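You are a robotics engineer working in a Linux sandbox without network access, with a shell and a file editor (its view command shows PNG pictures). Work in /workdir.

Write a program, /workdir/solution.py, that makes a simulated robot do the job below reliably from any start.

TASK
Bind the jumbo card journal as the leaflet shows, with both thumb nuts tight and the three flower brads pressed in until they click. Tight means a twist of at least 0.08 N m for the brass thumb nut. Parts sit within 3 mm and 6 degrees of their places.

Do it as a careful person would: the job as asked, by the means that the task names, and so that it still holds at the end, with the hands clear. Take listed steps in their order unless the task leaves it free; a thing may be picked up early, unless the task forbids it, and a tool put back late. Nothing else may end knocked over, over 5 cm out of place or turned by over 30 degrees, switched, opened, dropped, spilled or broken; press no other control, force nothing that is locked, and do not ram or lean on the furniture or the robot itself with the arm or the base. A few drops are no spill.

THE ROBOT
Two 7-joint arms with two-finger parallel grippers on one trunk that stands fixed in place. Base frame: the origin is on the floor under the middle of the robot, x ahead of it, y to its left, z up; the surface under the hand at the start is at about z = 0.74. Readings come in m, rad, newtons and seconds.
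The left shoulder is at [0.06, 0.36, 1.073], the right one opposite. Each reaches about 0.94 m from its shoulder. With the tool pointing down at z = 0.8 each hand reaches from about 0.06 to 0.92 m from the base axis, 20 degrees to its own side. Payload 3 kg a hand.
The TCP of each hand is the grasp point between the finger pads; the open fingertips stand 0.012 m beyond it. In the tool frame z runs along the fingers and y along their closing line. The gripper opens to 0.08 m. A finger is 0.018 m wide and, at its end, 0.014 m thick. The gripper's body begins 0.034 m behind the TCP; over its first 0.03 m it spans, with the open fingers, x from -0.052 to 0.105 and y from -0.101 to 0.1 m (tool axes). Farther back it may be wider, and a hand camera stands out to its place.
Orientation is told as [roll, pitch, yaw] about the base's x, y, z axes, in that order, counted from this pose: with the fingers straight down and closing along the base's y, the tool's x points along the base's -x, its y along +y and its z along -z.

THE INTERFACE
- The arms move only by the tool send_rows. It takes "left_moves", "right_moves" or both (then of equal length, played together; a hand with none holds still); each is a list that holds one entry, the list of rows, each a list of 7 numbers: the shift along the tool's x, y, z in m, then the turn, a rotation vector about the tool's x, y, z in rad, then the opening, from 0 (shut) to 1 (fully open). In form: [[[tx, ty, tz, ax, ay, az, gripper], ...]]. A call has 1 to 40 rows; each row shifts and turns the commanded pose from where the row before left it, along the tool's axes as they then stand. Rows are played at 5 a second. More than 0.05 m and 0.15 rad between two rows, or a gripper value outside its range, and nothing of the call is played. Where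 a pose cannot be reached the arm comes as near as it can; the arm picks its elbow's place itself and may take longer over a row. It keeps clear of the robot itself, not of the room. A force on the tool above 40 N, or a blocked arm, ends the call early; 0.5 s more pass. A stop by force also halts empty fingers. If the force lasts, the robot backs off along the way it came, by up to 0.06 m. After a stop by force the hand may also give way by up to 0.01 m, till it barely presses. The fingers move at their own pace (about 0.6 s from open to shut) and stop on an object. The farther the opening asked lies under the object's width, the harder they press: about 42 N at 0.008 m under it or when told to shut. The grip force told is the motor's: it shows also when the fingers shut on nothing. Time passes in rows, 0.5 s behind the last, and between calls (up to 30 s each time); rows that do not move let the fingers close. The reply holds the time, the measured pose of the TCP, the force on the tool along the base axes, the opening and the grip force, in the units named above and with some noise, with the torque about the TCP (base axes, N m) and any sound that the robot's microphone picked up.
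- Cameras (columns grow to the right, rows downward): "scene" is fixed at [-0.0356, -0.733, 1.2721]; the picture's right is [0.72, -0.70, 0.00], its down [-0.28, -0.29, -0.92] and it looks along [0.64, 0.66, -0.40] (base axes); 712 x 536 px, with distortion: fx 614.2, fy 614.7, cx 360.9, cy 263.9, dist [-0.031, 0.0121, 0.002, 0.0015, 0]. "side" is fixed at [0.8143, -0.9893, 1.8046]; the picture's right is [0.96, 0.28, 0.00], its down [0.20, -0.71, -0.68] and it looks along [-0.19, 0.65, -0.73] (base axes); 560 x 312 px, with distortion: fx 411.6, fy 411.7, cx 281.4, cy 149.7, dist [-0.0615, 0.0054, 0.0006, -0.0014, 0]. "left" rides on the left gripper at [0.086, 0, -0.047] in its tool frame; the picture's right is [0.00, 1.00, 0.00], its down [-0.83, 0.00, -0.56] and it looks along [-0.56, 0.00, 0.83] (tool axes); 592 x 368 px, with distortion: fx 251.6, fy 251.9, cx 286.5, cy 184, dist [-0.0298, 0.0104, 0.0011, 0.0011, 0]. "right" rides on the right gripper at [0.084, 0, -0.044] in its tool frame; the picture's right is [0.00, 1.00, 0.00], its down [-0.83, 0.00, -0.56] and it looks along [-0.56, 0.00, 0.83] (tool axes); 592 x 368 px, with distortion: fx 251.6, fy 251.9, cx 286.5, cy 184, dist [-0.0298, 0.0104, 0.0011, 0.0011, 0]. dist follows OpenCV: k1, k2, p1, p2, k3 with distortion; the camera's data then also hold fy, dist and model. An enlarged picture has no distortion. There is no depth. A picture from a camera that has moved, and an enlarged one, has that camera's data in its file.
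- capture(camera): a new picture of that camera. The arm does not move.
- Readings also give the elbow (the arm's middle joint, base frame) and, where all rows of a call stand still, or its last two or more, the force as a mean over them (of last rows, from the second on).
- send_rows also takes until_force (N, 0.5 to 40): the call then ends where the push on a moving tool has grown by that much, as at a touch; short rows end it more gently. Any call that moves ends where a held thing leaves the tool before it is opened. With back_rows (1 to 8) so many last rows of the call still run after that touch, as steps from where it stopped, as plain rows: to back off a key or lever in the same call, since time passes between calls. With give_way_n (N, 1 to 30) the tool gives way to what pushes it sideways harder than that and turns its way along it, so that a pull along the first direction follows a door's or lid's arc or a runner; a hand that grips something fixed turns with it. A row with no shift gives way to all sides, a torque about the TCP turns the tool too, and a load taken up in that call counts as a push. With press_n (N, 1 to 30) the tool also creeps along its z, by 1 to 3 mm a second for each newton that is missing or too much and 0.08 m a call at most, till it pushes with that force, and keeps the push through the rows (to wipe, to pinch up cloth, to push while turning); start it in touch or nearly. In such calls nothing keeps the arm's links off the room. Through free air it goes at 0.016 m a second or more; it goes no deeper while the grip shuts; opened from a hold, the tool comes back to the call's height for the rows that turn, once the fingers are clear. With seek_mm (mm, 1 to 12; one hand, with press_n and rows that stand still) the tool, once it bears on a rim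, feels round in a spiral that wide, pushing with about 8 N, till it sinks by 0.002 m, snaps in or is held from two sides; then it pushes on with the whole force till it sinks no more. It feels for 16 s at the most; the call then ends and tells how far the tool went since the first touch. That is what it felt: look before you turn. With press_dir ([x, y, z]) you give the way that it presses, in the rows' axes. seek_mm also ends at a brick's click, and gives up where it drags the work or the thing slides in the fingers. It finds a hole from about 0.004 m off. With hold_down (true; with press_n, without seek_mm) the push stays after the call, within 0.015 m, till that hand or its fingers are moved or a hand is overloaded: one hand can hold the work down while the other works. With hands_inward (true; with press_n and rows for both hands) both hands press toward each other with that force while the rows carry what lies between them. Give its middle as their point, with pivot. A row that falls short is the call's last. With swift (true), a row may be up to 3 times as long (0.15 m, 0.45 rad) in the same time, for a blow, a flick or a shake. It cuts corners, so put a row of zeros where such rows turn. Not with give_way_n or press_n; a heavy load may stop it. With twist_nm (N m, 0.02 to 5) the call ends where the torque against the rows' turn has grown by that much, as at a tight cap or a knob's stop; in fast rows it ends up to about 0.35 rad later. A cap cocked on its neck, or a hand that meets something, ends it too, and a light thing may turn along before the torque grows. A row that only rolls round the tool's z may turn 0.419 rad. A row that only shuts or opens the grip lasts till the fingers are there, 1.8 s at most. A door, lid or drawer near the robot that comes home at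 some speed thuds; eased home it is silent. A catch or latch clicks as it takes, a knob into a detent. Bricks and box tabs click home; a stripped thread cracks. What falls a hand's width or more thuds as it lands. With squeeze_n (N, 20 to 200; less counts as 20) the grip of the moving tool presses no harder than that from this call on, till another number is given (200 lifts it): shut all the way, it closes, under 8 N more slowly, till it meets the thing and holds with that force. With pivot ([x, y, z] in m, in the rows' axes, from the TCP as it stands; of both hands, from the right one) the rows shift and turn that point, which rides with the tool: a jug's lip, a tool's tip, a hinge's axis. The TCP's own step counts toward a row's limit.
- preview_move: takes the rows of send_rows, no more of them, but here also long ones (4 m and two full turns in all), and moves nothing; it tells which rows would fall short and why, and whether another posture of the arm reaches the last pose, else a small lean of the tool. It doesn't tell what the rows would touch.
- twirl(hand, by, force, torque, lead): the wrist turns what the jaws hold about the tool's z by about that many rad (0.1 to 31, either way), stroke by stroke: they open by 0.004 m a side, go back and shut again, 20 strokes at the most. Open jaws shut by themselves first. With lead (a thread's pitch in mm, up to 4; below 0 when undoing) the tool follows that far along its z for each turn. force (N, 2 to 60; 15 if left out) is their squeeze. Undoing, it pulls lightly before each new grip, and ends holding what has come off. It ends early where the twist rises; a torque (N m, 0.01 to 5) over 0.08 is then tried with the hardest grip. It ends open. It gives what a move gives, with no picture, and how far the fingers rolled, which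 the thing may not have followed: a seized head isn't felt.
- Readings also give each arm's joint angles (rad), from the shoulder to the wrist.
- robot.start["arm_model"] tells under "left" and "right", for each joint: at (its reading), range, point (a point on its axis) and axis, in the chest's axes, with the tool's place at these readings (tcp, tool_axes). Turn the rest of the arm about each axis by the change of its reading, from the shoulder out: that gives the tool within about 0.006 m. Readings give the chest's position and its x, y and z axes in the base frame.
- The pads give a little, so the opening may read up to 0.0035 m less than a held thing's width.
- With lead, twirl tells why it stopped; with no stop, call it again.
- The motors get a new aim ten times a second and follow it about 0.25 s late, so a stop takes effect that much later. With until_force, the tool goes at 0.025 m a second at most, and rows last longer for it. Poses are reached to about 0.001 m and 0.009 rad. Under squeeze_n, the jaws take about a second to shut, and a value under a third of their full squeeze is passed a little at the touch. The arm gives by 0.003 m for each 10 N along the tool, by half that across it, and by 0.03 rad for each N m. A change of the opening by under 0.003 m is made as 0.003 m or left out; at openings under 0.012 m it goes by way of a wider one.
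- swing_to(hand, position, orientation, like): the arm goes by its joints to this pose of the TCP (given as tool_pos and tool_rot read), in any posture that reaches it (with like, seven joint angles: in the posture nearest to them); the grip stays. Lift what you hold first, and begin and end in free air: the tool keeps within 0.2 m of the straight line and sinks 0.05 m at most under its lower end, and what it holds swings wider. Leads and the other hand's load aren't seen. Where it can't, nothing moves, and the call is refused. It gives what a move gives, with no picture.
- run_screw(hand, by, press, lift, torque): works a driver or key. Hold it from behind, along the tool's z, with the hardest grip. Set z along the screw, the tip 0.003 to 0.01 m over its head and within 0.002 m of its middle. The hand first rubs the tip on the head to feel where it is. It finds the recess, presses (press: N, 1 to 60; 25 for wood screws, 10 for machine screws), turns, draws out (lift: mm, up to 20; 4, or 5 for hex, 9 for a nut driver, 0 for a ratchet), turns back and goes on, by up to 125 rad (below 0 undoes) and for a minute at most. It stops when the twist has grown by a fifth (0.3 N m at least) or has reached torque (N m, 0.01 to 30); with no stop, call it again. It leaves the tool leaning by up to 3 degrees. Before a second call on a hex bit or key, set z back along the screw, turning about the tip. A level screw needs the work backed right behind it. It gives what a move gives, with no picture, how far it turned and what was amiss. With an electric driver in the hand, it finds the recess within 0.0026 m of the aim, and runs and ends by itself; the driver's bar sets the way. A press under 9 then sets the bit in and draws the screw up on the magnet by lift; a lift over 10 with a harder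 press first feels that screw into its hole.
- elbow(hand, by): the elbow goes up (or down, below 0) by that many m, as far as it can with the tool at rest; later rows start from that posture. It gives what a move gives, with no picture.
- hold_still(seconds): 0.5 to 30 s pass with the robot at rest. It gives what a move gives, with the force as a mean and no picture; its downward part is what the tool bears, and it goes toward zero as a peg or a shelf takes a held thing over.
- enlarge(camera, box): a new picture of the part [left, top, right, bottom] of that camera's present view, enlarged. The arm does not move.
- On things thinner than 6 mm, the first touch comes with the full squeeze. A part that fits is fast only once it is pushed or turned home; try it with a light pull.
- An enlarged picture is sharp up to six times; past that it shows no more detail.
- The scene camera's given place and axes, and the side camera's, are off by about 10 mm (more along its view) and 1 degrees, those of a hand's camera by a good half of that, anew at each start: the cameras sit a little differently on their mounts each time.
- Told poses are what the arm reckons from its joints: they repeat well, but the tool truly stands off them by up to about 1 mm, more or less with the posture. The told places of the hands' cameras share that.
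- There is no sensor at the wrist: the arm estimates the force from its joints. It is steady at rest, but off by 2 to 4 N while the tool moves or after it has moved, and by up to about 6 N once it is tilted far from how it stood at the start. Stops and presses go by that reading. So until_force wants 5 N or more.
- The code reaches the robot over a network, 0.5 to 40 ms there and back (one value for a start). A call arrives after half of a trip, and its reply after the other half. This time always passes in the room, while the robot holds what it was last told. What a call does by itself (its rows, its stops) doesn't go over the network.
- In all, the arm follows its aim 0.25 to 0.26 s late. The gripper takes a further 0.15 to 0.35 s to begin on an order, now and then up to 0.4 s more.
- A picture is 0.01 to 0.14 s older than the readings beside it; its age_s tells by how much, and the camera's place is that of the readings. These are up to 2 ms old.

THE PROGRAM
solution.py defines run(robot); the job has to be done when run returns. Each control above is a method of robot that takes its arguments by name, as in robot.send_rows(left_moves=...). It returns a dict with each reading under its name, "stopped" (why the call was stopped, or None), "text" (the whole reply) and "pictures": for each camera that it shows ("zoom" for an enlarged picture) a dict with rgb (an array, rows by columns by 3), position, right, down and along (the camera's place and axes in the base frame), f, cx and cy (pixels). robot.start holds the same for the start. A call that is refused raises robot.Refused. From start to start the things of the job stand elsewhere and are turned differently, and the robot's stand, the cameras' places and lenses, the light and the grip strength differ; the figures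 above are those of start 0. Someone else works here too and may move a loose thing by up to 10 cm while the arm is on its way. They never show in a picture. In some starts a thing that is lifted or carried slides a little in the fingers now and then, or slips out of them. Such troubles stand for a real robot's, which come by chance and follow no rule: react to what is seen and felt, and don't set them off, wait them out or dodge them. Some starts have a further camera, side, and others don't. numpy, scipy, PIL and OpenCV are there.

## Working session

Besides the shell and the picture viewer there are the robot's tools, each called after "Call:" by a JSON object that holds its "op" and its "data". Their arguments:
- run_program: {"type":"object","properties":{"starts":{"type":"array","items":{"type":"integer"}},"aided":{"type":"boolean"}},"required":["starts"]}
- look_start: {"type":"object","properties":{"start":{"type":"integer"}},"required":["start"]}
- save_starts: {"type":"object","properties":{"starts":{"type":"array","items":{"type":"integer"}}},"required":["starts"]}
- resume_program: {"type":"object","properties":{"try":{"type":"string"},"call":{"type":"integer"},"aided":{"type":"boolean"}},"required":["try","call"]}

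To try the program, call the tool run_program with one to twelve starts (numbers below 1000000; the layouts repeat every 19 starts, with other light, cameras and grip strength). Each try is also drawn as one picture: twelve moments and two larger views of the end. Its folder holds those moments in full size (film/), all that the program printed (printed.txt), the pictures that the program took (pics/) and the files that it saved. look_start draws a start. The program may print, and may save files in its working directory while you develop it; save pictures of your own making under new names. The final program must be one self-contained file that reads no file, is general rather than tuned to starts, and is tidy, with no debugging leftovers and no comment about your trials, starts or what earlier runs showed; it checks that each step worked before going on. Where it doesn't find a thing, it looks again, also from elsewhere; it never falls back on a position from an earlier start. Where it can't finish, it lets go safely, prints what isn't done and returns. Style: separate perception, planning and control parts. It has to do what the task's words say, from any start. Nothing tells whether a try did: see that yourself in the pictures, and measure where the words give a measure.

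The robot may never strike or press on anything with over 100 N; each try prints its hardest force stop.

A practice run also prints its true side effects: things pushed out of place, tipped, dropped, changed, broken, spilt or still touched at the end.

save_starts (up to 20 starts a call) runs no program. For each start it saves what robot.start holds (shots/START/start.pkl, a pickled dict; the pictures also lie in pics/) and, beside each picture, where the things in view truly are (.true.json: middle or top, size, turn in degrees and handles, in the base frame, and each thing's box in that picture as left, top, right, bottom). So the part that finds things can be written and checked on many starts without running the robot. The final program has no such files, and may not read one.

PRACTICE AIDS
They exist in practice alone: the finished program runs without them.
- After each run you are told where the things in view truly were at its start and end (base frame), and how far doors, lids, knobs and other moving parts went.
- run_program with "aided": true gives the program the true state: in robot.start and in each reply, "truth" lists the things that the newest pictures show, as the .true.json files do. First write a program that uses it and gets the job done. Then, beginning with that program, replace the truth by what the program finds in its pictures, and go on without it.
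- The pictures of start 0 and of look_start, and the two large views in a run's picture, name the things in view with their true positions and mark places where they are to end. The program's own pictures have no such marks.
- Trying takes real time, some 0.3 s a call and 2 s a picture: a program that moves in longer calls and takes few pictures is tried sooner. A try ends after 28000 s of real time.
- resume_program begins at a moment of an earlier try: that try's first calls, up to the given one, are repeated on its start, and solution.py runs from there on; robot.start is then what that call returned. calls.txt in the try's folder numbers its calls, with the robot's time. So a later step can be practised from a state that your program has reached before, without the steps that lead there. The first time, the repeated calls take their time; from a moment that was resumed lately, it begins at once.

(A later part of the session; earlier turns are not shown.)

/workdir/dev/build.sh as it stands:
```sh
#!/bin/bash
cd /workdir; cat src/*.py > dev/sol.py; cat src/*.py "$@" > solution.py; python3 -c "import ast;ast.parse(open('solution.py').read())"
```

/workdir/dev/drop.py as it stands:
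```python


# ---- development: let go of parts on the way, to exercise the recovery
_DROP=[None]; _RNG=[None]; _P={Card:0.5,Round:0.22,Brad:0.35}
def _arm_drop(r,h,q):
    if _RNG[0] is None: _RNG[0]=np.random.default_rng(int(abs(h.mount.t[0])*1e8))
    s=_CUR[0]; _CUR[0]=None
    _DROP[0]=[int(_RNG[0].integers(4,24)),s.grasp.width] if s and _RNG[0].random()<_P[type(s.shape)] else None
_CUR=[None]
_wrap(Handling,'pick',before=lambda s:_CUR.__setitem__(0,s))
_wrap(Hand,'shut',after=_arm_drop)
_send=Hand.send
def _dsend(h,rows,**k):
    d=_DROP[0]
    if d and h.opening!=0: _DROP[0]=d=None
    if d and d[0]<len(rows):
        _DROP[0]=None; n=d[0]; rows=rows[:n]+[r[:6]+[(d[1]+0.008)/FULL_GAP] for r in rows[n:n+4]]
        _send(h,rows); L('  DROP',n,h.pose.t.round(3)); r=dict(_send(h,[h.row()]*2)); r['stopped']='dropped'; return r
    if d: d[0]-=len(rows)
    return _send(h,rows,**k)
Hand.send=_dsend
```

```bash
cd /workdir && cat src/44_lookout.py src/46_handling.py src/50_job.py
```

```text
# ----------------------------------------------------------------------------
# Control: looking for things
# ----------------------------------------------------------------------------

SURVEY_Z = 1.11
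# Rounds of camera stations: x, distance from the middle, pitch.
SURVEYS = (((0.5, 0.22, 0.45), (0.65, 0.22, 0.0)), ((0.56, 0.34, 0.45), (0.7, 0.3, 0.1)), ((0.45, 0.15, 0.45), (0.68, 0.15, 0.1)))


class Lookout:
    """Moves the hand cameras about to keep the scene up to date."""

    def __init__(self, arms, scene):
        self.arms, self.scene = arms, scene
        self.likenesses = {}

    def survey(self, stations):
        for hand in self.arms.hands.values():
            self.arms.park(hand)
        groups = []
        for (x, y, pitch), hand in product(stations, self.arms.hands.values()):
            tool = tool_pose((x, hand.side * y, SURVEY_Z), pitch=pitch) @ Pose(t=-CAMERA_PLACE)
            hand.opening = FULL_GAP
            self.arms.travel(hand, drawn_into_reach(hand.side, tool))
            groups.append(hand.look_all_over())
        return Plan(groups)

    def views_round(self, point, radius, distance=0.16):
        """Three views of a point from different sides, taken by the hand that is better placed."""
        ready = self.arms.nearest(point)
        hand = self.arms.take(ready.side if ready.side * point[1] > -0.05 else -ready.side)
        hand.opening = FULL_GAP
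        views = []
        for tool in plan_viewpoints(hand.side, hand.mount, point, self.scene.solids(), 3, distance):
            with suppress(Mishap):
                self.arms.travel(hand, tool)
                views.append(hand.look(point, radius))
        return views

    def inspect_spot(self, point):
        """Look closely at a point and add the small part that lies there to the scene."""
        views = self.views_round(point, 0.026)
        part = recognise(views, point, self.scene.solids_near(point)) if len(views) > 1 else None
        if part is None or self.scene.knows_part_at(part.pose.t):
            return None
        self.scene.loose.append(part)
        return part

    def fit_card(self, part):
        views = self.views_round(part.pose.t, 0.075, 0.2)
        guesses = self.likenesses[part.kind].guesses(views) if part.kind in self.likenesses else ()
        fit = fit_lying_card(views, part, self.scene.solids_near(part.pose.t, part), guesses)
        if fit.support > GOOD_SUPPORT and part.kind not in self.likenesses:
            self.likenesses[part.kind] = Likeness(views, Part(part.kind, fit.pose))
        return fit

    def inspect_card(self, part):
        """Look closely at a card that is not in the scene, and add it if it lies about where its pose says."""
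        fit = self.fit_card(part)
        if fit.support > FAIR_SUPPORT and np.linalg.norm(fit.pose.t - part.pose.t) > 0.03:
            fit = self.fit_card(Part(part.kind, fit.pose))
        if fit.support < FAIR_SUPPORT or self.scene.knows_card_at(fit.pose):
            return None
        self.scene.loose.append(Part(part.kind, fit.pose))
        return self.scene.loose[-1]

    def inspect(self, part):
        """Look anew at a part where it was last known to be."""
        if part in self.scene.loose:
            self.scene.loose.remove(part)
        return self.inspect_card(part) if isinstance(part.shape, Card) else self.inspect_spot(part.pose.t)

    def update_cards(self, plan):
        scene = self.scene
        scene.loose = [part for part in scene.loose if isinstance(part.shape, Round)]
        for kind in CARD_HUES:
            if scene.missing()[kind]:
                fit = plan.find_card(kind, [LEAFLET.moved(scene.board), BACK_COVER.sheet.moved(scene.jig)])
                if fit.support < 0.8 and kind in self.likenesses:
                    fit = fit_lying_card(plan.views, Part(kind, fit.pose), (), self.likenesses[kind].guesses(plan.views))
                if fit.support > FAIR_SUPPORT:
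                    scene.loose.append(Part(kind, fit.pose))

    def likely_spots(self, plan, near):
        """The spots that may be unknown small parts: the clear ones in an order that keeps the way short, then the others."""
        def doubt(spot):
            point, rounded = spot
            distance = np.linalg.norm((point - near)[:2]) if near is not None else 0.0
            return max(0.75 - rounded, 0) + 0.2 * self.scene.on_a_card(point) + 0.5 * distance - 0.001 * point[1]

        leaflet = LEAFLET.moved(self.scene.board)
        spots = [spot for spot in plan.find_spots(self.scene.solids()) if in_sight([leaflet], OVERHEAD, spot[0] - 0.03 * UP)]
        return [point for point, _ in sorted(spots, key=doubt)]

    def locate_board(self, plan):
        """Find the board in the plan, then more exactly by a close look at the nearer post."""
        scene, step = self.scene, STEPS[1]
        scene.set_board(plan.find_board())
        post = scene.seat(step).t
        hand = self.arms.take(1 if post[1] > 0 else -1)
        for yaw in bearing(hand.side, post) + np.array([0, 0.8, -0.8]):
            with suppress(Mishap):
                seat = self.measure_seat(hand, step, tool_pose(post, yaw=yaw))
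                scene.set_board(scene.board.shifted((seat.t - post) * (1, 1, 0)))
                return
        raise Unfinished("the binding posts are not to be seen")

    def search(self, kinds, near=None):
        """Survey the table, from new stations each time, until no part of these kinds is missing."""
        scene = self.scene
        for stations in SURVEYS:
            plan = self.survey(stations)
            if scene.board is None:
                self.locate_board(plan)
            self.update_cards(plan)
            in_vain = 0
            for point in self.likely_spots(plan, near):
                if in_vain < 8 and any(scene.missing()[kind] for kind in kinds if kind not in CARD_HUES):
                    in_vain += not scene.knows_part_at(point) and not self.inspect_spot(point)
            if not any(scene.missing()[kind] for kind in kinds):
                return

    def find_another(self, kind, near=None):
        """Search for a part of that kind which the scene does not hold yet."""
        known = list(self.scene.loose)
        self.search([kind], near)
        found = next((part for part in self.scene.loose if part.kind == kind and part not in known), None)
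        return self.inspect(found) if found and isinstance(found.shape, Card) else found

    def find_again(self, part):
        """The part as it lies now, after it was set down, dropped or not found in its place."""
        found = self.inspect(part)
        if found and found.kind == part.kind:
            return found
        return self.find_another(part.kind, part.pose.t) if self.scene.missing()[part.kind] else None

    def measure_seat(self, hand, step, place):
        """Where the step's part is to sit, as seen by the hand that will put it there."""
        points = self.scene.jig(step.points)
        hand.opening = FULL_GAP
        views = []
        for tool in sorted(plan_sightings(hand.side, place), key=lambda tool: np.linalg.norm(tool.t - hand.pose.t)):
            self.arms.travel(hand, tool)
            views.append([hand.look(point - 0.005 * UP, 0.018) for point in points])
        fits = [fit_landmark(seen, step.landmark, point, self.scene.solids_near(point) if step.landmark is POST else ())
                for point, seen in zip(points, zip(*views))]
        if min(fit.support for fit in fits) < FAIR_SUPPORT:
            raise Mishap("its place is not to be seen")
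        return aligned_seat(step, self.scene.jig, np.array([fit.pose.t for fit in fits]))

    def sees_seated(self, part, step):
        """Whether a part is seen in the step's place, by a look from the nearest hand or, in doubt, from all round."""
        scene = self.scene
        seat = part.pose if scene.is_seated(step, part.pose) else scene.seat(step)
        radius = 0.08 if isinstance(part.shape, Card) else 0.02

        def shown_by(views):
            fit = fit_on_seat(views, part.shape, seat, scene.solids_near(seat.t, part))
            if fit.support < FAIR_SUPPORT or fit.pose.t[2] < seat.t[2] - 3 * MM or not scene.is_seated(step, fit.pose):
                return False
            part.pose = fit.pose
            scene.loose = [other for other in scene.loose if other is not part] + [part]
            return True

        return shown_by([self.arms.nearest(seat.t).look(seat.t, radius)]) or shown_by(self.views_round(seat.t, radius))

    def follow(self, part, step):
        """The part as it lies now, after it was handled for that step."""
        if np.linalg.norm((part.pose.t - self.scene.seat(step).t)[:2]) < 0.015 and self.sees_seated(part, step):
            return part
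        return self.find_again(part)


# ----------------------------------------------------------------------------
# Control: handling a part
# ----------------------------------------------------------------------------

APPROACH = 0.03
HOVER = 4 * MM
SQUEEZE = 35.0
TOUCH_FORCE = 11.0


class Handling:
    """One transfer of a part, from taking hold to letting go. The part's pose follows the hand that holds it."""

    def __init__(self, arms, scene, transfer):
        self.arms, self.scene, self.hand = arms, scene, arms.take(transfer.grasp.side)
        self.part, self.grasp, self.place = transfer.part, transfer.grasp, transfer.place
        self.shape, self.held = transfer.part.shape, transfer.grasp.held

    @property
    def holding(self):
        return self.hand.opening == 0 and -4.5 * MM < self.hand.gap - self.grasp.width < 2 * MM

    def check_hold(self):
        self.part.pose = self.hand.pose @ self.held
        if not self.holding:
            raise Mishap("it slipped out of the fingers")

    def carry_to(self, tool):
        try:
            self.arms.travel(self.hand, tool, self.held(self.shape.points))
        finally:
            self.check_hold()

    def pick(self):
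        hand, part = self.hand, self.part
        hand.opening = self.grasp.opening
        self.arms.travel(hand, self.grasp.tool.raised(APPROACH))
        view = hand.look(part.pose.t, 0.06 if isinstance(self.shape, Card) else 0.016)
        fit = fit_below(view, part, self.scene.solids_near(part.pose.t, part))
        if fit.support < FAIR_SUPPORT:
            raise Mishap("it no longer lies where it was seen")
        tool = self.grasp.tool.shifted(fit.pose.t - part.pose.t)
        hand.move(tool.raised(APPROACH / 2), tool, speed=0.025, until_force=TOUCH_FORCE)
        if np.linalg.norm(hand.pose.t - tool.t) > 2 * MM:
            raise Mishap("the fingers met something beside it")
        hand.shut(SQUEEZE)
        if not self.holding:
            raise Mishap("the fingers did not close on it")
        self.scene.loose.remove(part)
        hand.move(tool.raised(APPROACH), speed=0.06)
        self.check_hold()

    def look_at_hold(self):
        """Update how the part sits in the fingers; tells how far that is from what was believed."""
        if isinstance(self.shape, Card):
            views = [self.hand.look_in_hand(point, 0.035) for point in self.held(np.vstack([POSTS, np.zeros(3)]))]
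        else:
            views = [self.hand.look_in_hand(self.held.t, 0.018)]
        fit = fit_in_hand(views, self.shape, self.held)
        if fit.support < FAIR_SUPPORT:
            raise Mishap("it sits unclearly in the fingers")
        before, self.held = self.held, fit.pose
        return displacement(before, self.held, self.shape.points)

    def tool_for(self, step, seat):
        """The tool pose that puts the part on its measured seat as it is held now."""
        goal = self.scene.goal(step)
        _, tool = plan_place(self.hand.side, self.shape, self.held, self.grasp.width, goal, self.scene.solids(), self.place)
        if tool is None:
            raise Mishap("it cannot be fitted as it is held")
        self.place = tool
        return seat @ goal.inv() @ tool

    def line_up(self, step, seat, height):
        """Hold the part at that height over its seat, until a look shows that it has stayed put in the fingers."""
        self.carry_to(self.place.at_height(OVER_POSTS_Z))
        self.look_at_hold()
        tool = self.tool_for(step, seat)
        for _ in range(4):
            if np.linalg.norm(rotation_between(self.hand.pose, tool)) > 0.3:
                self.carry_to(tool.at_height(OVER_POSTS_Z))
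            self.hand.move(tool.raised(height + HOVER), tool.raised(height), speed=0.04)
            self.check_hold()
            self.look_at_hold()
            before, tool = tool, self.tool_for(step, seat)
            if separation(before, tool) < 3 * MM:
                return tool
        raise Mishap("it keeps sliding in the fingers")

    def lower(self, path):
        """Follow a path downwards with care; tells whether the hand got to its end."""
        self.hand.follow(path, until_force=TOUCH_FORCE)
        self.check_hold()
        return self.hand.pose.t[2] - path[-1].t[2] < 1.5 * MM

    def thread(self, tool, descent):
        """Circle down past the place where the part can catch, more widely if it does; tells whether it got past."""
        path = straight_down(tool, descent.entry + HOVER, descent.catch, 2.5 * MM)
        if not self.lower(path + wiggle(tool, descent.catch, descent.clear, (0.6 * MM, 0.6 * MM), 3)):
            caught = self.hand.pose.t[2] - tool.t[2]
            below = max(caught - 4 * MM, descent.clear)
            path = wiggle(tool, caught + MM, below, (0.8 * MM, 2 * MM), 5) + straight_down(tool, below, descent.clear, MM)
            if not self.lower(path):
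                return False
        return self.look_at_hold() < 2.5 * MM

    def insert(self, step, seat):
        descent = plan_descent(step)
        for _ in range(3):
            tool = self.line_up(step, seat, descent.entry + HOVER)
            if self.thread(tool, descent) and self.lower(straight_down(tool, descent.clear + MM, descent.release, 4 * MM)):
                self.let_go()
                self.part.pose = seat
                return
            self.hand.move(tool.raised(descent.entry + 2 * HOVER), speed=0.03)
        raise Mishap("it does not go into its place")

    def set_down(self):
        """Put the part on a free spot, as nearly upright as the hold allows."""
        solids = self.scene.solids()
        tool = plan_set_down(self.hand.side, self.shape, self.held, self.grasp.width, free_spots(self.shape, solids), solids)
        tool = tool or self.grasp.tool
        self.carry_to(tool.raised(APPROACH))
        self.lower(straight_down(tool, APPROACH, 4 * MM, 5 * MM) + straight_down(tool, 4 * MM, 0, 2 * MM))
        self.let_go()

    def let_go(self):
        self.hand.open_to(self.grasp.width + RELEASE_PLAY)
        self.rise()

    def rise(self):
        self.hand.move(self.hand.aim.at_height(max(self.hand.pose.t[2], OVER_POSTS_Z)), speed=0.1)

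    def abandon(self):
        """Leave the part lying safely and take the hand out of the way."""
        if self.holding:
            self.rise()
            with suppress(Mishap):
                self.set_down()
        if self.hand.opening == 0:
            self.hand.open_to(self.grasp.opening)
        self.rise()
        if self.part not in self.scene.loose:
            self.part.pose = self.scene.fallen(self.part)


# ----------------------------------------------------------------------------
# Control: fastening
# ----------------------------------------------------------------------------

NUT_GRIP = 7.5 * MM
NUT_OPENING = 0.029
NUT_STROKE = 4.4
NUT_TORQUE = 0.15
HARDEST_PRESS = 31.0


class NutTurning:
    """Winds a nut that rests on its post down the thread, and twists it tight."""

    def __init__(self, arms, nut, seat):
        hand = arms.nearest(nut.pose.t)
        if stretch(hand.side, tool_pose(nut.pose.t)) > LONGEST_STRETCH - 5 * MM:
            hand = arms.take(min(arms.hands, key=lambda side: stretch(side, tool_pose(nut.pose.t))))
        self.arms, self.hand, self.nut = arms, hand, nut
        self.end = Pose(t=nut.pose.t).at_height(seat.t[2] + NUT_DROP - THREAD_LENGTH)

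    def grip(self, roll):
        side, middle = self.hand.side, self.nut.pose.t
        yaw = bearing(side, middle) - side * np.pi / 4 + roll
        return leaned_into_reach(side, tool_pose(middle + NUT_GRIP * UP, yaw=yaw), middle)

    def way_left(self):
        """How far the nut is seen to be from the end of the thread."""
        self.hand.settle()
        fit = fit_on_seat([self.hand.look(self.nut.pose.t, 0.02)], NUT, self.nut.pose, ())
        if fit.support > FAIR_SUPPORT:
            self.nut.pose = self.end.at_height(fit.pose.t[2])
        elif fit.support < 0.3:
            raise Mishap("it is no longer on its post")
        return self.nut.pose.t[2] - self.end.t[2]

    def wind_down(self):
        for _ in range(4):
            strokes = min(round(self.way_left() / THREAD_PITCH * 2 * np.pi / NUT_STROKE), 5)
            if strokes < 1:
                break
            self.hand.move(self.grip(NUT_STROKE / 2).raised(-0.2 * MM * strokes), until_force=TOUCH_FORCE)
            for _ in range(strokes):
                self.hand.wind(NUT_STROKE, 2 * NUT.radius)

    def twist(self, angle, **options):
        self.hand.move(self.grip(np.sign(angle)))
        reply = self.hand.twirl(by=angle, lead=float(np.sign(angle)) * THREAD_PITCH / MM, **options)
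        self.hand.opening = NUT_OPENING
        return reply["stopped"] or ""

    def tighten(self):
        """Tells whether the nut took the torque at the end of the thread; one that binds before is backed off."""
        self.hand.opening = NUT_OPENING
        self.arms.travel(self.hand, self.grip(NUT_STROKE / 2).raised(APPROACH))
        for _ in range(3):
            self.wind_down()
            if "torque asked" in self.twist(3 * np.pi, torque=NUT_TORQUE):
                if self.way_left() < 1.5 * MM:
                    return True
                self.twist(-3 * np.pi)
                self.hand.open_to(NUT_OPENING)
        return False


def press_brad(arms, brad):
    """Press a brad that stands in its hole with the shut fingertips, harder and harder, until it clicks."""
    hand, top = arms.nearest(brad.pose.t), brad.pose.t + (BRAD.half_height + FINGERTIP) * UP
    tool = leaned_into_reach(hand.side, tool_pose(top, yaw=tool_angles(hand.pose)[2]), brad.pose.t)
    hand.opening = 0.0
    arms.travel(hand, tool.raised(0.01))
    idle, clicks = hand.push, arms.clicks
    for depth in np.arange(6, 32, 2.5) * MM:
        hand.move(tool.raised(-depth), speed=0.015, until_force=HARDEST_PRESS)
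        if arms.clicks > clicks or hand.push - idle > HARDEST_PRESS - 3:
            break
    hand.move(tool.at_height(OVER_POSTS_Z), speed=0.06)


def straighten_cover(arms, seen, seat):
    """Take the cover by its block and ease it from where it is seen to the middle of the play that its holes leave."""
    hand = arms.nearest(seat.t)
    start, end = (leaned_into_reach(hand.side, tool_pose(pose(COVER.handle.pose.t), yaw=pose.yaw).at_height(seat.t[2] + 0.0145), seat.t)
                  for pose in (seen, seat))
    hand.opening = 2 * COVER.handle.half[1] + 0.012
    arms.travel(hand, start.raised(APPROACH))
    if not hand.move(start, speed=0.025, until_force=TOUCH_FORCE)["stopped"]:
        hand.shut(SQUEEZE)
        hand.move(end, speed=0.01, until_force=TOUCH_FORCE)
        hand.open_to(2 * COVER.handle.half[1] + 0.012)
    hand.move(end.at_height(OVER_POSTS_Z), speed=0.06)


# ----------------------------------------------------------------------------
# The job
# ----------------------------------------------------------------------------

ATTEMPTS = 14


class Job:
    """Works through the leaflet's steps, going on only when a step is seen or felt to be done."""

    def __init__(self, robot):
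        self.scene = Scene()
        self.arms = Arms(robot, self.scene)
        self.lookout = Lookout(self.arms, self.scene)
        self.to_do = list(STEPS)

    def carry_out(self, step, transfer):
        """Carry out one transfer; after a mishap the part is left lying and the hand is clear of it."""
        handling = Handling(self.arms, self.scene, transfer)
        try:
            if transfer.final:
                seat = self.lookout.measure_seat(handling.hand, step, transfer.place)
                handling.pick()
                handling.insert(step, seat)
            else:
                handling.pick()
                handling.look_at_hold()
                handling.set_down()
        except Mishap:
            handling.abandon()
            raise

    def fasten(self, step, part, clicks):
        """Tighten a nut, or press a brad unless it has clicked since that count of clicks."""
        if part.shape is NUT and not NutTurning(self.arms, part, self.scene.seat(step)).tighten():
            raise Unfinished("a nut does not come tight")
        if part.shape is BRAD and self.arms.clicks == clicks:
            press_brad(self.arms, part)
            if self.arms.clicks == clicks:
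                raise Mishap("it does not click")

    def plan(self, step, history, part):
        transfer = self.scene.choose(step, history, part)
        return transfer or self.scene.choose(step, history, self.lookout.find_another(step.kind))

    def do_step(self, step):
        scene, clicks = self.scene, self.arms.clicks
        history, trouble = [], "it does not get to its place"
        part = next((part for part in scene.loose if part.kind == step.kind and step.kind in CARD_HUES), None)
        for _ in range(ATTEMPTS):
            try:
                part = part and self.lookout.follow(part, step)
                if part and scene.is_seated(step, part.pose):
                    self.fasten(step, part, clicks)
                    scene.count_as_fitted(step, part)
                    return
                transfer = self.plan(step, history, part)
                if transfer is None:
                    raise Unfinished(f"{step.kind}: it is not found where a hand can take it")
                part = transfer.part
                history.append(transfer)
                self.carry_out(step, transfer)
            except Mishap as mishap:
                trouble = str(mishap)
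        raise Unfinished(f"{step.kind}: {trouble}")

    def square_up(self):
        """Straighten the front cover if fastening has pushed it aside."""
        cover = next(part for part in self.scene.fitted if part.shape is COVER)
        for _ in range(2):
            with suppress(Mishap):
                fit = self.lookout.fit_card(cover)
                seen = flat_pose(fit.pose.t, fit.pose.yaw).at_height(cover.pose.t[2])
                if fit.support < FAIR_SUPPORT or not 1.5 * MM < displacement(seen, cover.pose, BRAD_HOLES) < 8 * MM:
                    return
                straighten_cover(self.arms, seen, cover.pose)

    def bind(self):
        self.arms.calibrate()
        self.lookout.search(list(KIT))
        while self.to_do:
            self.do_step(self.to_do[0])
            self.to_do.pop(0)
        self.square_up()

    def withdraw(self):
        for hand in self.arms.hands.values():
            with suppress(Mishap):
                self.arms.park(hand)


def run(robot):
    job = Job(robot)
    try:
        job.bind()
        print("The journal is bound: both nuts are tight and the three brads have clicked.")
    except (Unfinished, Mishap) as trouble:
        print(f"Stopped ({trouble}). Not done: {', '.join(step.kind for step in job.to_do)}.")
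    job.withdraw()
```

```bash
cd /workdir && (for l in 1 3 4 5 6 7; do python3 dev/mock.py $l 1 0 2>&1 | tail -6; done > /tmp/m1.txt &  for l in 8 9 13 15 17; do python3 dev/mock.py $l 1 0 2>&1 | tail -6; done > /tmp/m2.txt; wait); cat /tmp/m1.txt /tmp/m2.txt; for l in 0 1 3 4 5 6 7 8 9 13 15 17; do echo L$l stages $(grep -c stage /tmp/mock/$l/log.txt) $(awk '/STEP 17/{f=1} f&&/try/' /tmp/mock/$l/log.txt | grep final | sed -E 's/.*final (\[[^]]*\]) (\[[^]]*\]).*/\2/' | tr '\n' ' '); done
```

```text
The journal is bound: both nuts are tight and the three brads have clicked.
1 robot s 990 cpu 34
The journal is bound: both nuts are tight and the three brads have clicked.
3 robot s 991 cpu 32
The journal is bound: both nuts are tight and the three brads have clicked.
4 robot s 964 cpu 26
The journal is bound: both nuts are tight and the three brads have clicked.
5 robot s 937 cpu 33
The journal is bound: both nuts are tight and the three brads have clicked.
6 robot s 1051 cpu 36
The journal is bound: both nuts are tight and the three brads have clicked.
7 robot s 975 cpu 30
The journal is bound: both nuts are tight and the three brads have clicked.
8 robot s 974 cpu 33
The journal is bound: both nuts are tight and the three brads have clicked.
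9 robot s 995 cpu 22
The journal is bound: both nuts are tight and the three brads have clicked.
13 robot s 999 cpu 27
The journal is bound: both nuts are tight and the three brads have clicked.
15 robot s 1024 cpu 28
The journal is bound: both nuts are tight and the three brads have clicked.
17 robot s 971 cpu 25
L0 stages 0 [0, 0, 45] [0, 0, 45] [0, -1, 60]
L1 stages 3 [0, 0, 45] [0, 0, 45] [0, -1, 60]
L3 stages 2 [0, 0, 45] [0, 0, 45] [0, 1, 60]
L4 stages 0 [0, 0, 45] [0, 0, 45] [0, 0, 60]
L5 stages 0 [0, 0, -60] [0, 0, 45] [0, -3, 60]
L6 stages 4 [0, 0, 45] [0, 0, 45] [0, 0, -75]
L7 stages 1 [0, 0, 45] [0, 0, 45] [0, 0, 60]
L8 stages 1 [0, 0, 45] [0, 0, 45] [0, -1, -75]
L9 stages 2 [0, 0, -60] [0, 0, 45] [0, 0, 60]
L13 stages 0 [0, 0, -60] [0, 0, 45] [0, 1, 60]
L15 stages 3 [0, 1, -60] [0, 0, -90] [0, 0, 60]
L17 stages 0 [0, 0, 45] [0, 0, 45] [0, -5, 60]
```

```bash
cd /workdir && cat src/30_paths.py src/32_grasps.py
```

```text
# ----------------------------------------------------------------------------
# Planning: reach, routes and viewpoints
# ----------------------------------------------------------------------------

LONGEST_STRETCH = 0.715
WIDEST_WRIST_TURN = 2.6
FARTHEST_ACROSS = 0.22
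TRAVEL_HEIGHTS = (0.805, 0.85, 0.89, 0.93)
TRAVEL_MARGIN = 0.015
OVER_POSTS_Z = 0.85
PALM_MARGIN = 4 * MM


def bearing(side, point):
    """The direction from that side's shoulder to a point."""
    return float(np.arctan2(point[1] - side * SHOULDER[1], point[0] - SHOULDER[0]))


def wrist_turn(side, pose):
    """How far the last joint is from the middle of its range."""
    return wrap(tool_angles(pose)[2] - bearing(side, pose.t) + side * np.pi / 4)


def stretch(side, pose):
    """The distance from the shoulder to the wrist."""
    to_shoulder = SHOULDER * (1, side, 1) - (pose.t - 0.207 * pose.axis)
    along = to_shoulder @ pose.axis
    return np.hypot(along, np.linalg.norm(to_shoulder - along * pose.axis) - 0.088)


def strain(side, pose):
    """A cost that grows near the arm's limits and is infinite beyond them."""
    length, twist = stretch(side, pose), abs(wrist_turn(side, pose))
    if length > LONGEST_STRETCH or twist > WIDEST_WRIST_TURN or side * pose.t[1] < -FARTHEST_ACROSS:
        return np.inf
    return (max(length - 0.685, 0) / 0.02) ** 2 + 0.08 * twist ** 2


def leaned_into_reach(side, pose, about, most=6 * DEG):
    """The pose, leaning outwards about a point by the few degrees that the arm may need to reach it."""
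    axis = turn(bearing(side, about) * UP) @ (0, -1, 0)
    for _ in range(12):
        if stretch(side, pose) > LONGEST_STRETCH - 2 * MM:
            pose = pose.turned(most / 12 * axis, about)
    return pose


def drawn_into_reach(side, pose):
    away = turn(bearing(side, pose.t) * UP)[:, 0]
    return pose.shifted(-1.2 * max(stretch(side, pose) - LONGEST_STRETCH + 5 * MM, 0) * away)


def hand_clearance(solids, pose, gap, enough, shifts=np.zeros((1, 3))):
    """How far the hand is from the solids, for each shift of its pose."""
    fingers = clearance(solids, pose(finger_points(gap)) + shifts[:, None], enough)
    palm = clearance(solids, pose(PALM_POINTS) + shifts[:, None], enough + PALM_MARGIN)
    return np.minimum(fingers, palm - PALM_MARGIN)


def path_through(side, poses, step, turn_step):
    """Poses along straight lines through the given ones, easing in and out and keeping the wrist within its range."""
    knots = np.array([np.r_[pose.t, tool_angles(pose)] for pose in poses])
    knots[:, 5] = [wrist_turn(side, pose) + bearing(side, pose.t) - side * np.pi / 4 for pose in poses]
    change = np.diff(knots, axis=0)
    lengths = np.maximum(np.linalg.norm(change[:, :3], axis=1) / step, np.linalg.norm(change[:, 3:], axis=1) / turn_step)
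    marks = np.r_[0, np.cumsum(lengths + 1e-9)]
    count = int(np.ceil(marks[-1]))
    shares = np.r_[0.5, np.ones(count - 1), 0.5, 0.15] if count > 1 else np.ones(1)
    times = marks[-1] * np.cumsum(shares) / shares.sum()
    return [tool_pose(knot[:3], *knot[3:]) for knot in zip(*[np.interp(times, marks, column) for column in knots.T])]


def plan_route(side, start, end, solids, gap, load=None):
    """Waypoints that rise from the start, cross over everything and come straight down on the end.

    load holds the points of a carried part in the tool frame. If no route is quite free, the best one is given.
    """
    def room_at(pose):
        if stretch(side, pose) > max(LONGEST_STRETCH, stretch(side, start)) + MM:
            return -1.0
        room = hand_clearance(solids, pose, round(gap, 3), TRAVEL_MARGIN)[0]
        return room if load is None else min(room, clearance(solids, pose(load), TRAVEL_MARGIN))

    def drawn_in(pose):
        away = (pose.t - SHOULDER * (1, side, 1)) * (1, 1, 0)
        return pose.shifted(-unit(away) * max(np.linalg.norm(away) - 0.58, 0))

    routes, wanted = [], min(room_at(start), room_at(end)) - MM
    for z in TRAVEL_HEIGHTS:
        first, last = (pose.at_height(max(pose.t[2], z)) for pose in (start, end))
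        for waypoints in ([first, last], [first, drawn_in(first), drawn_in(last), last]):
            routes.append((min(map(room_at, path_through(side, waypoints, 0.012, 0.1))), waypoints + [end]))
            if routes[-1][0] >= max(wanted, 8 * MM):
                return routes[-1][1]
    return max(routes, key=lambda route: route[0])[1]


def plan_viewpoints(side, mount, target, solids, count, distance):
    """Tool poses from which the camera sees the target from well spread directions."""
    candidates = []
    for yaw, pitch, sideways, forward, further in product((0, -0.6, 0.6, -1.2, 1.2, -1.8, 1.8), (0, -0.3, -0.55, 0.3),
                                                          (0, -0.6, 0.6), (-0.45, -0.1, 0.25), (0, 0.05, 0.12)):
        tool = tool_pose((0, 0, 0), 0, pitch, bearing(side, target) + yaw)
        ray = tool.R @ mount.R @ unit((sideways, forward, 1))
        tool = tool.shifted(target - (distance + further) * ray - tool(mount.t))
        cost = strain(side, tool) + 0.7 * abs(yaw) + abs(pitch) + 10 * further + 5 * max(ray[2] + 0.65, 0)
        if cost < np.inf:
            candidates.append((cost, ray, tool))
    rays, chosen = [], []

    def merit(candidate):
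        cost, ray, tool = candidate
        sameness = sum(max(0.8 - angle_between(ray, other), 0) for other in rays)
        return -cost - 4 * sameness - (np.linalg.norm(tool.R - chosen[-1].R) if chosen else 0)

    while candidates and len(chosen) < count:
        candidates.sort(key=merit)
        while candidates:
            _, ray, tool = candidates.pop()
            if tool.t[2] > BOARD_Z + 0.06 and hand_clearance(solids, tool, FULL_GAP, 0.02)[0] > 0.019 \
                    and in_sight(solids, tool(mount.t), target - 0.012 * ray):
                rays.append(ray)
                chosen.append(tool)
                break
    return chosen


def plan_sightings(side, place):
    """Tool poses near a placing pose and turned like it, so that what is seen from them shares the arm's error there."""
    heading = turn(tool_angles(place)[2] * UP)
    return [drawn_into_reach(side, place.shifted(heading @ shift).at_height(OVER_POSTS_Z + 0.005))
            for shift in ((0.03, 0.045, 0), (0, 0, 0), (0.03, -0.045, 0))]


# ----------------------------------------------------------------------------
# Planning: grasps and places
# ----------------------------------------------------------------------------

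FINGER_MARGIN = 1.3 * MM
LEANS = DEG * np.array([0, -7, 7, -14, 14, -21, 21, -27, 27, -30, 32, 37, 42, 47])
SET_DOWN_LEANS = (-32 * DEG, 51 * DEG)
GRIP_SPOTS = MM * grid_points([0, -2, 2, -4, 4, -5.5, 5.5], [0], np.arange(3, 12.1, 0.75))
RELEASE_PLAY = 4 * MM
AMPLE_ROOM = 3 * MM
REGRASP_COST = 4.5

Grasp = namedtuple("Grasp", "side tool held width opening cost")
Option = namedtuple("Option", "cost least_more final side attitude width")
Transfer = namedtuple("Transfer", "part grasp place final cost")


def right_way_up(part):
    if part.shape.reversible and part.pose.axis[2] < 0:
        return Pose(frame_about(-part.pose.axis), part.pose.t)
    return part.pose


def contact_lengths(half_height, axis):
    """For each grip spot, the length of a handle's side that lies well within the pads; axis is in the tool frame."""
    points = GRIP_SPOTS[:, None] + np.linspace(-half_height, half_height, 15)[:, None] * axis
    beyond = np.abs(points[..., ::2] - (0, 3 * MM)) - (4.5 * MM, 4.8 * MM)
    depth = 4 * MM - np.linalg.norm(np.maximum(beyond, 0), axis=-1)
    return 2 * half_height * np.clip(depth / (2.5 * MM), 0, 1).mean(1)


def grasp_attitudes(part, along):
    """Poses at the middle of a jaw line in which the jaws meet the part squarely, each with the part's width."""
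    pose = right_way_up(part)
    for y, middle, width in part.shape.jaw_lines(pose, along):
        if abs(y[2]) > (0.7 if isinstance(part.shape, Card) else 0.27):
            continue
        down = unit(y[2] * y - UP)
        in_line = np.arctan2(np.cross(pose.axis, down) @ y, -pose.axis @ down)
        for lean in np.r_[LEANS, [in_line] if 2 * DEG < abs(in_line) < LEANS.max() else []]:
            z = turn(lean * y) @ down
            yield Pose(np.column_stack([np.cross(y, z), y, z]), middle), width


def fit_grasp(side, part, tool, width, solids):
    """The firmest grasp in this attitude that keeps the hand clear of everything, if there is one."""
    pose, handle = right_way_up(part), part.shape.handle
    slide = (tool.t - pose(handle.pose.t)) @ tool.R[:, 1]
    pose = pose.shifted(slide * tool.R[:, 1])
    if abs(slide) > MM and clearance(solids, pose(part.shape.points) + 2 * MM * UP, MM) < 0:
        return None
    contact = contact_lengths(handle.half[2], pose.axis @ tool.R)
    costs = 4 * (1 - contact / (2 * handle.half[2])) ** 2 + 100 * np.abs(GRIP_SPOTS[:, 0]) - 20 * GRIP_SPOTS[:, 2]
    shifts = -GRIP_SPOTS @ tool.R.T
    order = [k for k in np.argsort(costs) if contact[k] > 2.2 * MM and strain(side, tool.shifted(shifts[k])) < np.inf]
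    for batch in filter(len, np.array_split(order, [6, 24])):
        batch = batch[hand_clearance(solids, tool, round(width, 3), 2 * MM, shifts[batch]) >= FINGER_MARGIN]
        for play in (14 * MM, 8 * MM, 4 * MM) if len(batch) else ():
            opening = min(round(width + 2 * abs(slide) + play, 3), FULL_GAP)
            free = batch[hand_clearance(solids + part.solids, tool, opening, 2 * MM, shifts[batch]) >= FINGER_MARGIN]
            if len(free):
                tool = tool.shifted(shifts[free[0]])
                return Grasp(side, tool, tool.inv() @ pose, width, opening, costs[free[0]] + 3 * MM / play)
    return None


def with_yaw(tool, yaw, about):
    return tool.turned((yaw - tool_angles(tool)[2]) * UP, about)


def place_choices(side, shape, held, goal, planned=None):
    """Tool poses in reach that bring a held part to its goal, with their costs, the easiest first.

    When a pose was planned before, the choices keep near its yaw and may lean a little to stay in reach.
    """
    tool = goal @ held.inv()
    if isinstance(shape, Card):
        choices = [(0.4 * (1 - held.R[0, 1]), tool)]
    else:
        best_yaw = tool_angles(planned)[2] if planned else bearing(side, goal.t)
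        choices = [(0.3 * abs(wrap(yaw - best_yaw)), with_yaw(tool, yaw, goal.t)) for yaw in goal.yaw + np.arange(0, 360, 15) * DEG]
    if planned:
        choices = [(3 * cost, leaned_into_reach(side, tool, goal.t, 3 * DEG)) for cost, tool in choices]
    choices = [(cost + strain(side, tool), tool) for cost, tool in choices]
    return sorted((choice for choice in choices if choice[0] < np.inf), key=lambda choice: choice[0])


def plan_place(side, shape, held, width, goal, solids, planned=None):
    """The cost and the tool pose of the best way to bring a held part to its goal and let go of it."""
    best = np.inf, None
    for cost, tool in place_choices(side, shape, held, goal, planned):
        if cost < best[0]:
            room = hand_clearance(solids, tool.raised(1.5 * MM), round(width + RELEASE_PLAY, 3), AMPLE_ROOM)[0]
            cost += 2 * (1 - room / AMPLE_ROOM) ** 2
            if room > (-MM if planned else 0.5 * MM) and cost < best[0]:
                best = cost, tool
    return best


def free_spots(shape, solids):
    """Level places within reach of both hands that have room for the part and the fingers.

    Those come first where the whole hand can turn round the part.
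    """
    def clear(centres, radius, height):
        points = centres[:, None] + drum(radius / MM, height / MM, height / MM).surface(0.012)
        return clearance(solids, points, 0.008) > 0.0065

    radius = np.linalg.norm(shape.points, axis=1).max() + (0.015 if isinstance(shape, Card) else 0.045)
    feet = drum(radius / MM, 0, 0).surface(0.012)[::7]
    spots = []
    for z in (TABLE_Z, BOARD_Z):
        centres = grid_points(np.arange(0.39, 0.7, 0.025), np.arange(-0.2, 0.21, 0.025), [z])
        borne = clearance(solids, (centres[:, None] + feet)[..., None, :], 0.005).max(1) < 0.003
        costs = np.hypot(centres[:, 0] - 0.52, 0.5 * centres[:, 1]) + ~clear(centres, 0.12, 0.032)
        free = borne & clear(centres, radius, 0.008) & clear(centres, radius, 0.02)
        spots.extend(zip(costs[free], centres[free]))
    return [spot for _, spot in sorted(spots, key=lambda spot: spot[0])[::3][:8]]


def righting(shape, held):
    """The tool's pitch for setting a held part down as nearly upright as the table allows, and the tilt left."""
    axis = -held.axis if shape.reversible and held.axis[2] > 0 else held.axis
    needed = np.arctan2(axis[0], -axis[2])
    pitch = np.clip(needed, *SET_DOWN_LEANS)
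    return pitch, abs(needed - pitch)


def plan_set_down(side, shape, held, width, spots, solids):
    """A tool pose that sets a held part down on one of the spots, to be taken anew."""
    gap = round(width + RELEASE_PLAY, 3)
    for share in (1, 0.97, 0.94, 0.9, 0.8):
        attitude = tool_pose((0, 0, 0), 0, share * righting(shape, held)[0], 0)
        middle = attitude(held.t)
        lowest = min((attitude @ held)(shape.points)[:, 2].min(), attitude(finger_points(gap))[:, 2].min() - MM)
        for spot, yaw in product(spots, (0, -0.4, 0.4, -0.8, 0.8, -1.2, 1.2)):
            tool = with_yaw(attitude.shifted(spot - (middle[0], middle[1], lowest)), bearing(side, spot) + yaw, spot)
            if strain(side, tool) < 1 and hand_clearance(solids, tool, gap, 2 * MM)[0] > 0:
                return tool
    return None


def transfer_options(part, goal, along, history):
    """Ways to take hold of the part, the most promising first; what the history shows as tried counts as worse."""
    shape, pose = part.shape, right_way_up(part)
    easy_lean, widest_lean = DEG * np.array({BEAD: (16, 30), BRAD: (14, 30), NUT: (8, 22)}.get(shape, (10, 22)))
    options = []
    for (attitude, width), side in product(grasp_attitudes(part, along), (-1, 1)):
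        tool = attitude.shifted(-9 * MM * attitude.axis)
        if strain(side, drawn_into_reach(side, tool)) == np.inf or stretch(side, tool) > LONGEST_STRETCH + 6 * MM:
            continue
        effort = min(strain(side, tool), 3) + 3 * (1 + tool.R[2, 2]) + 4 * abs(tool.R[2, 1])
        effort += 100 * np.linalg.norm(attitude.t - pose(shape.handle.pose.t))
        effort += sum(2.0 for tried in history if tried.grasp.side == side and separation(tried.grasp.tool, tool) < 0.04)
        held = tool.inv() @ pose
        lean = angle_between(held.axis, -UP)
        if lean < widest_lean:
            for cost, _ in place_choices(side, shape, held, goal)[:1]:
                options.append(Option(effort + (lean / easy_lean) ** 2, cost, True, side, attitude, width))
        detour = REGRASP_COST * (1 + sum(not tried.final for tried in history)) + 12 * righting(shape, held)[1]
        options.append(Option(effort + detour, 0, False, side, attitude, width))
    return sorted(options, key=lambda option: option.cost + option.least_more)


def plan_transfer(part, goal, solids, along, history=(), bound=np.inf):
    """The best way to take the part to its goal or, failing that, to a spot from which that will be easier."""
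    best, spots = None, None
    for option in transfer_options(part, goal, along, history):
        if option.cost + option.least_more >= bound:
            break
        grasp = fit_grasp(option.side, part, option.attitude, option.width, solids)
        if grasp is None or option.cost + grasp.cost >= bound:
            continue
        if option.final:
            more, place = plan_place(grasp.side, part.shape, grasp.held, grasp.width, goal, solids)
        else:
            spots = free_spots(part.shape, solids) if spots is None else spots
            more, place = 0, plan_set_down(grasp.side, part.shape, grasp.held, grasp.width, spots, solids)
        if place is not None and option.cost + grasp.cost + more < bound:
            best = Transfer(part, grasp, place, option.final, option.cost + grasp.cost + more)
            bound = best.cost - 0.3
    return best
```

```bash
cd /workdir && rm dev/drop.py && dev/build.sh dev/log.py dev/spy.py && (python3 dev/mock.py 6 2 0.3 2>&1 | tail -12 & python3 dev/mock.py 9 3 0.3 2>&1 | tail -12; wait)
```

```text
      3   MISHAP the hand was stopped on its w
      3   MISHAP it slipped out of the fingers
Stopped (brown bead: it is not found where a hand can take it). Not done: brown bead, front cover, nut, nut, brad, brad, brad.
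6 robot s 822 cpu 27
      5   MISHAP the hand was stopped on its w
      5   MISHAP it slipped out of the fingers
Stopped (white bead: it is not found where a hand can take it). Not done: white bead, pink page, brown bead, brown bead, yellow page, white bead, white bead, blue page, brown bead, brown bead, front cover, nut, nut, brad, brad, brad.
9 robot s 730 cpu 310
```

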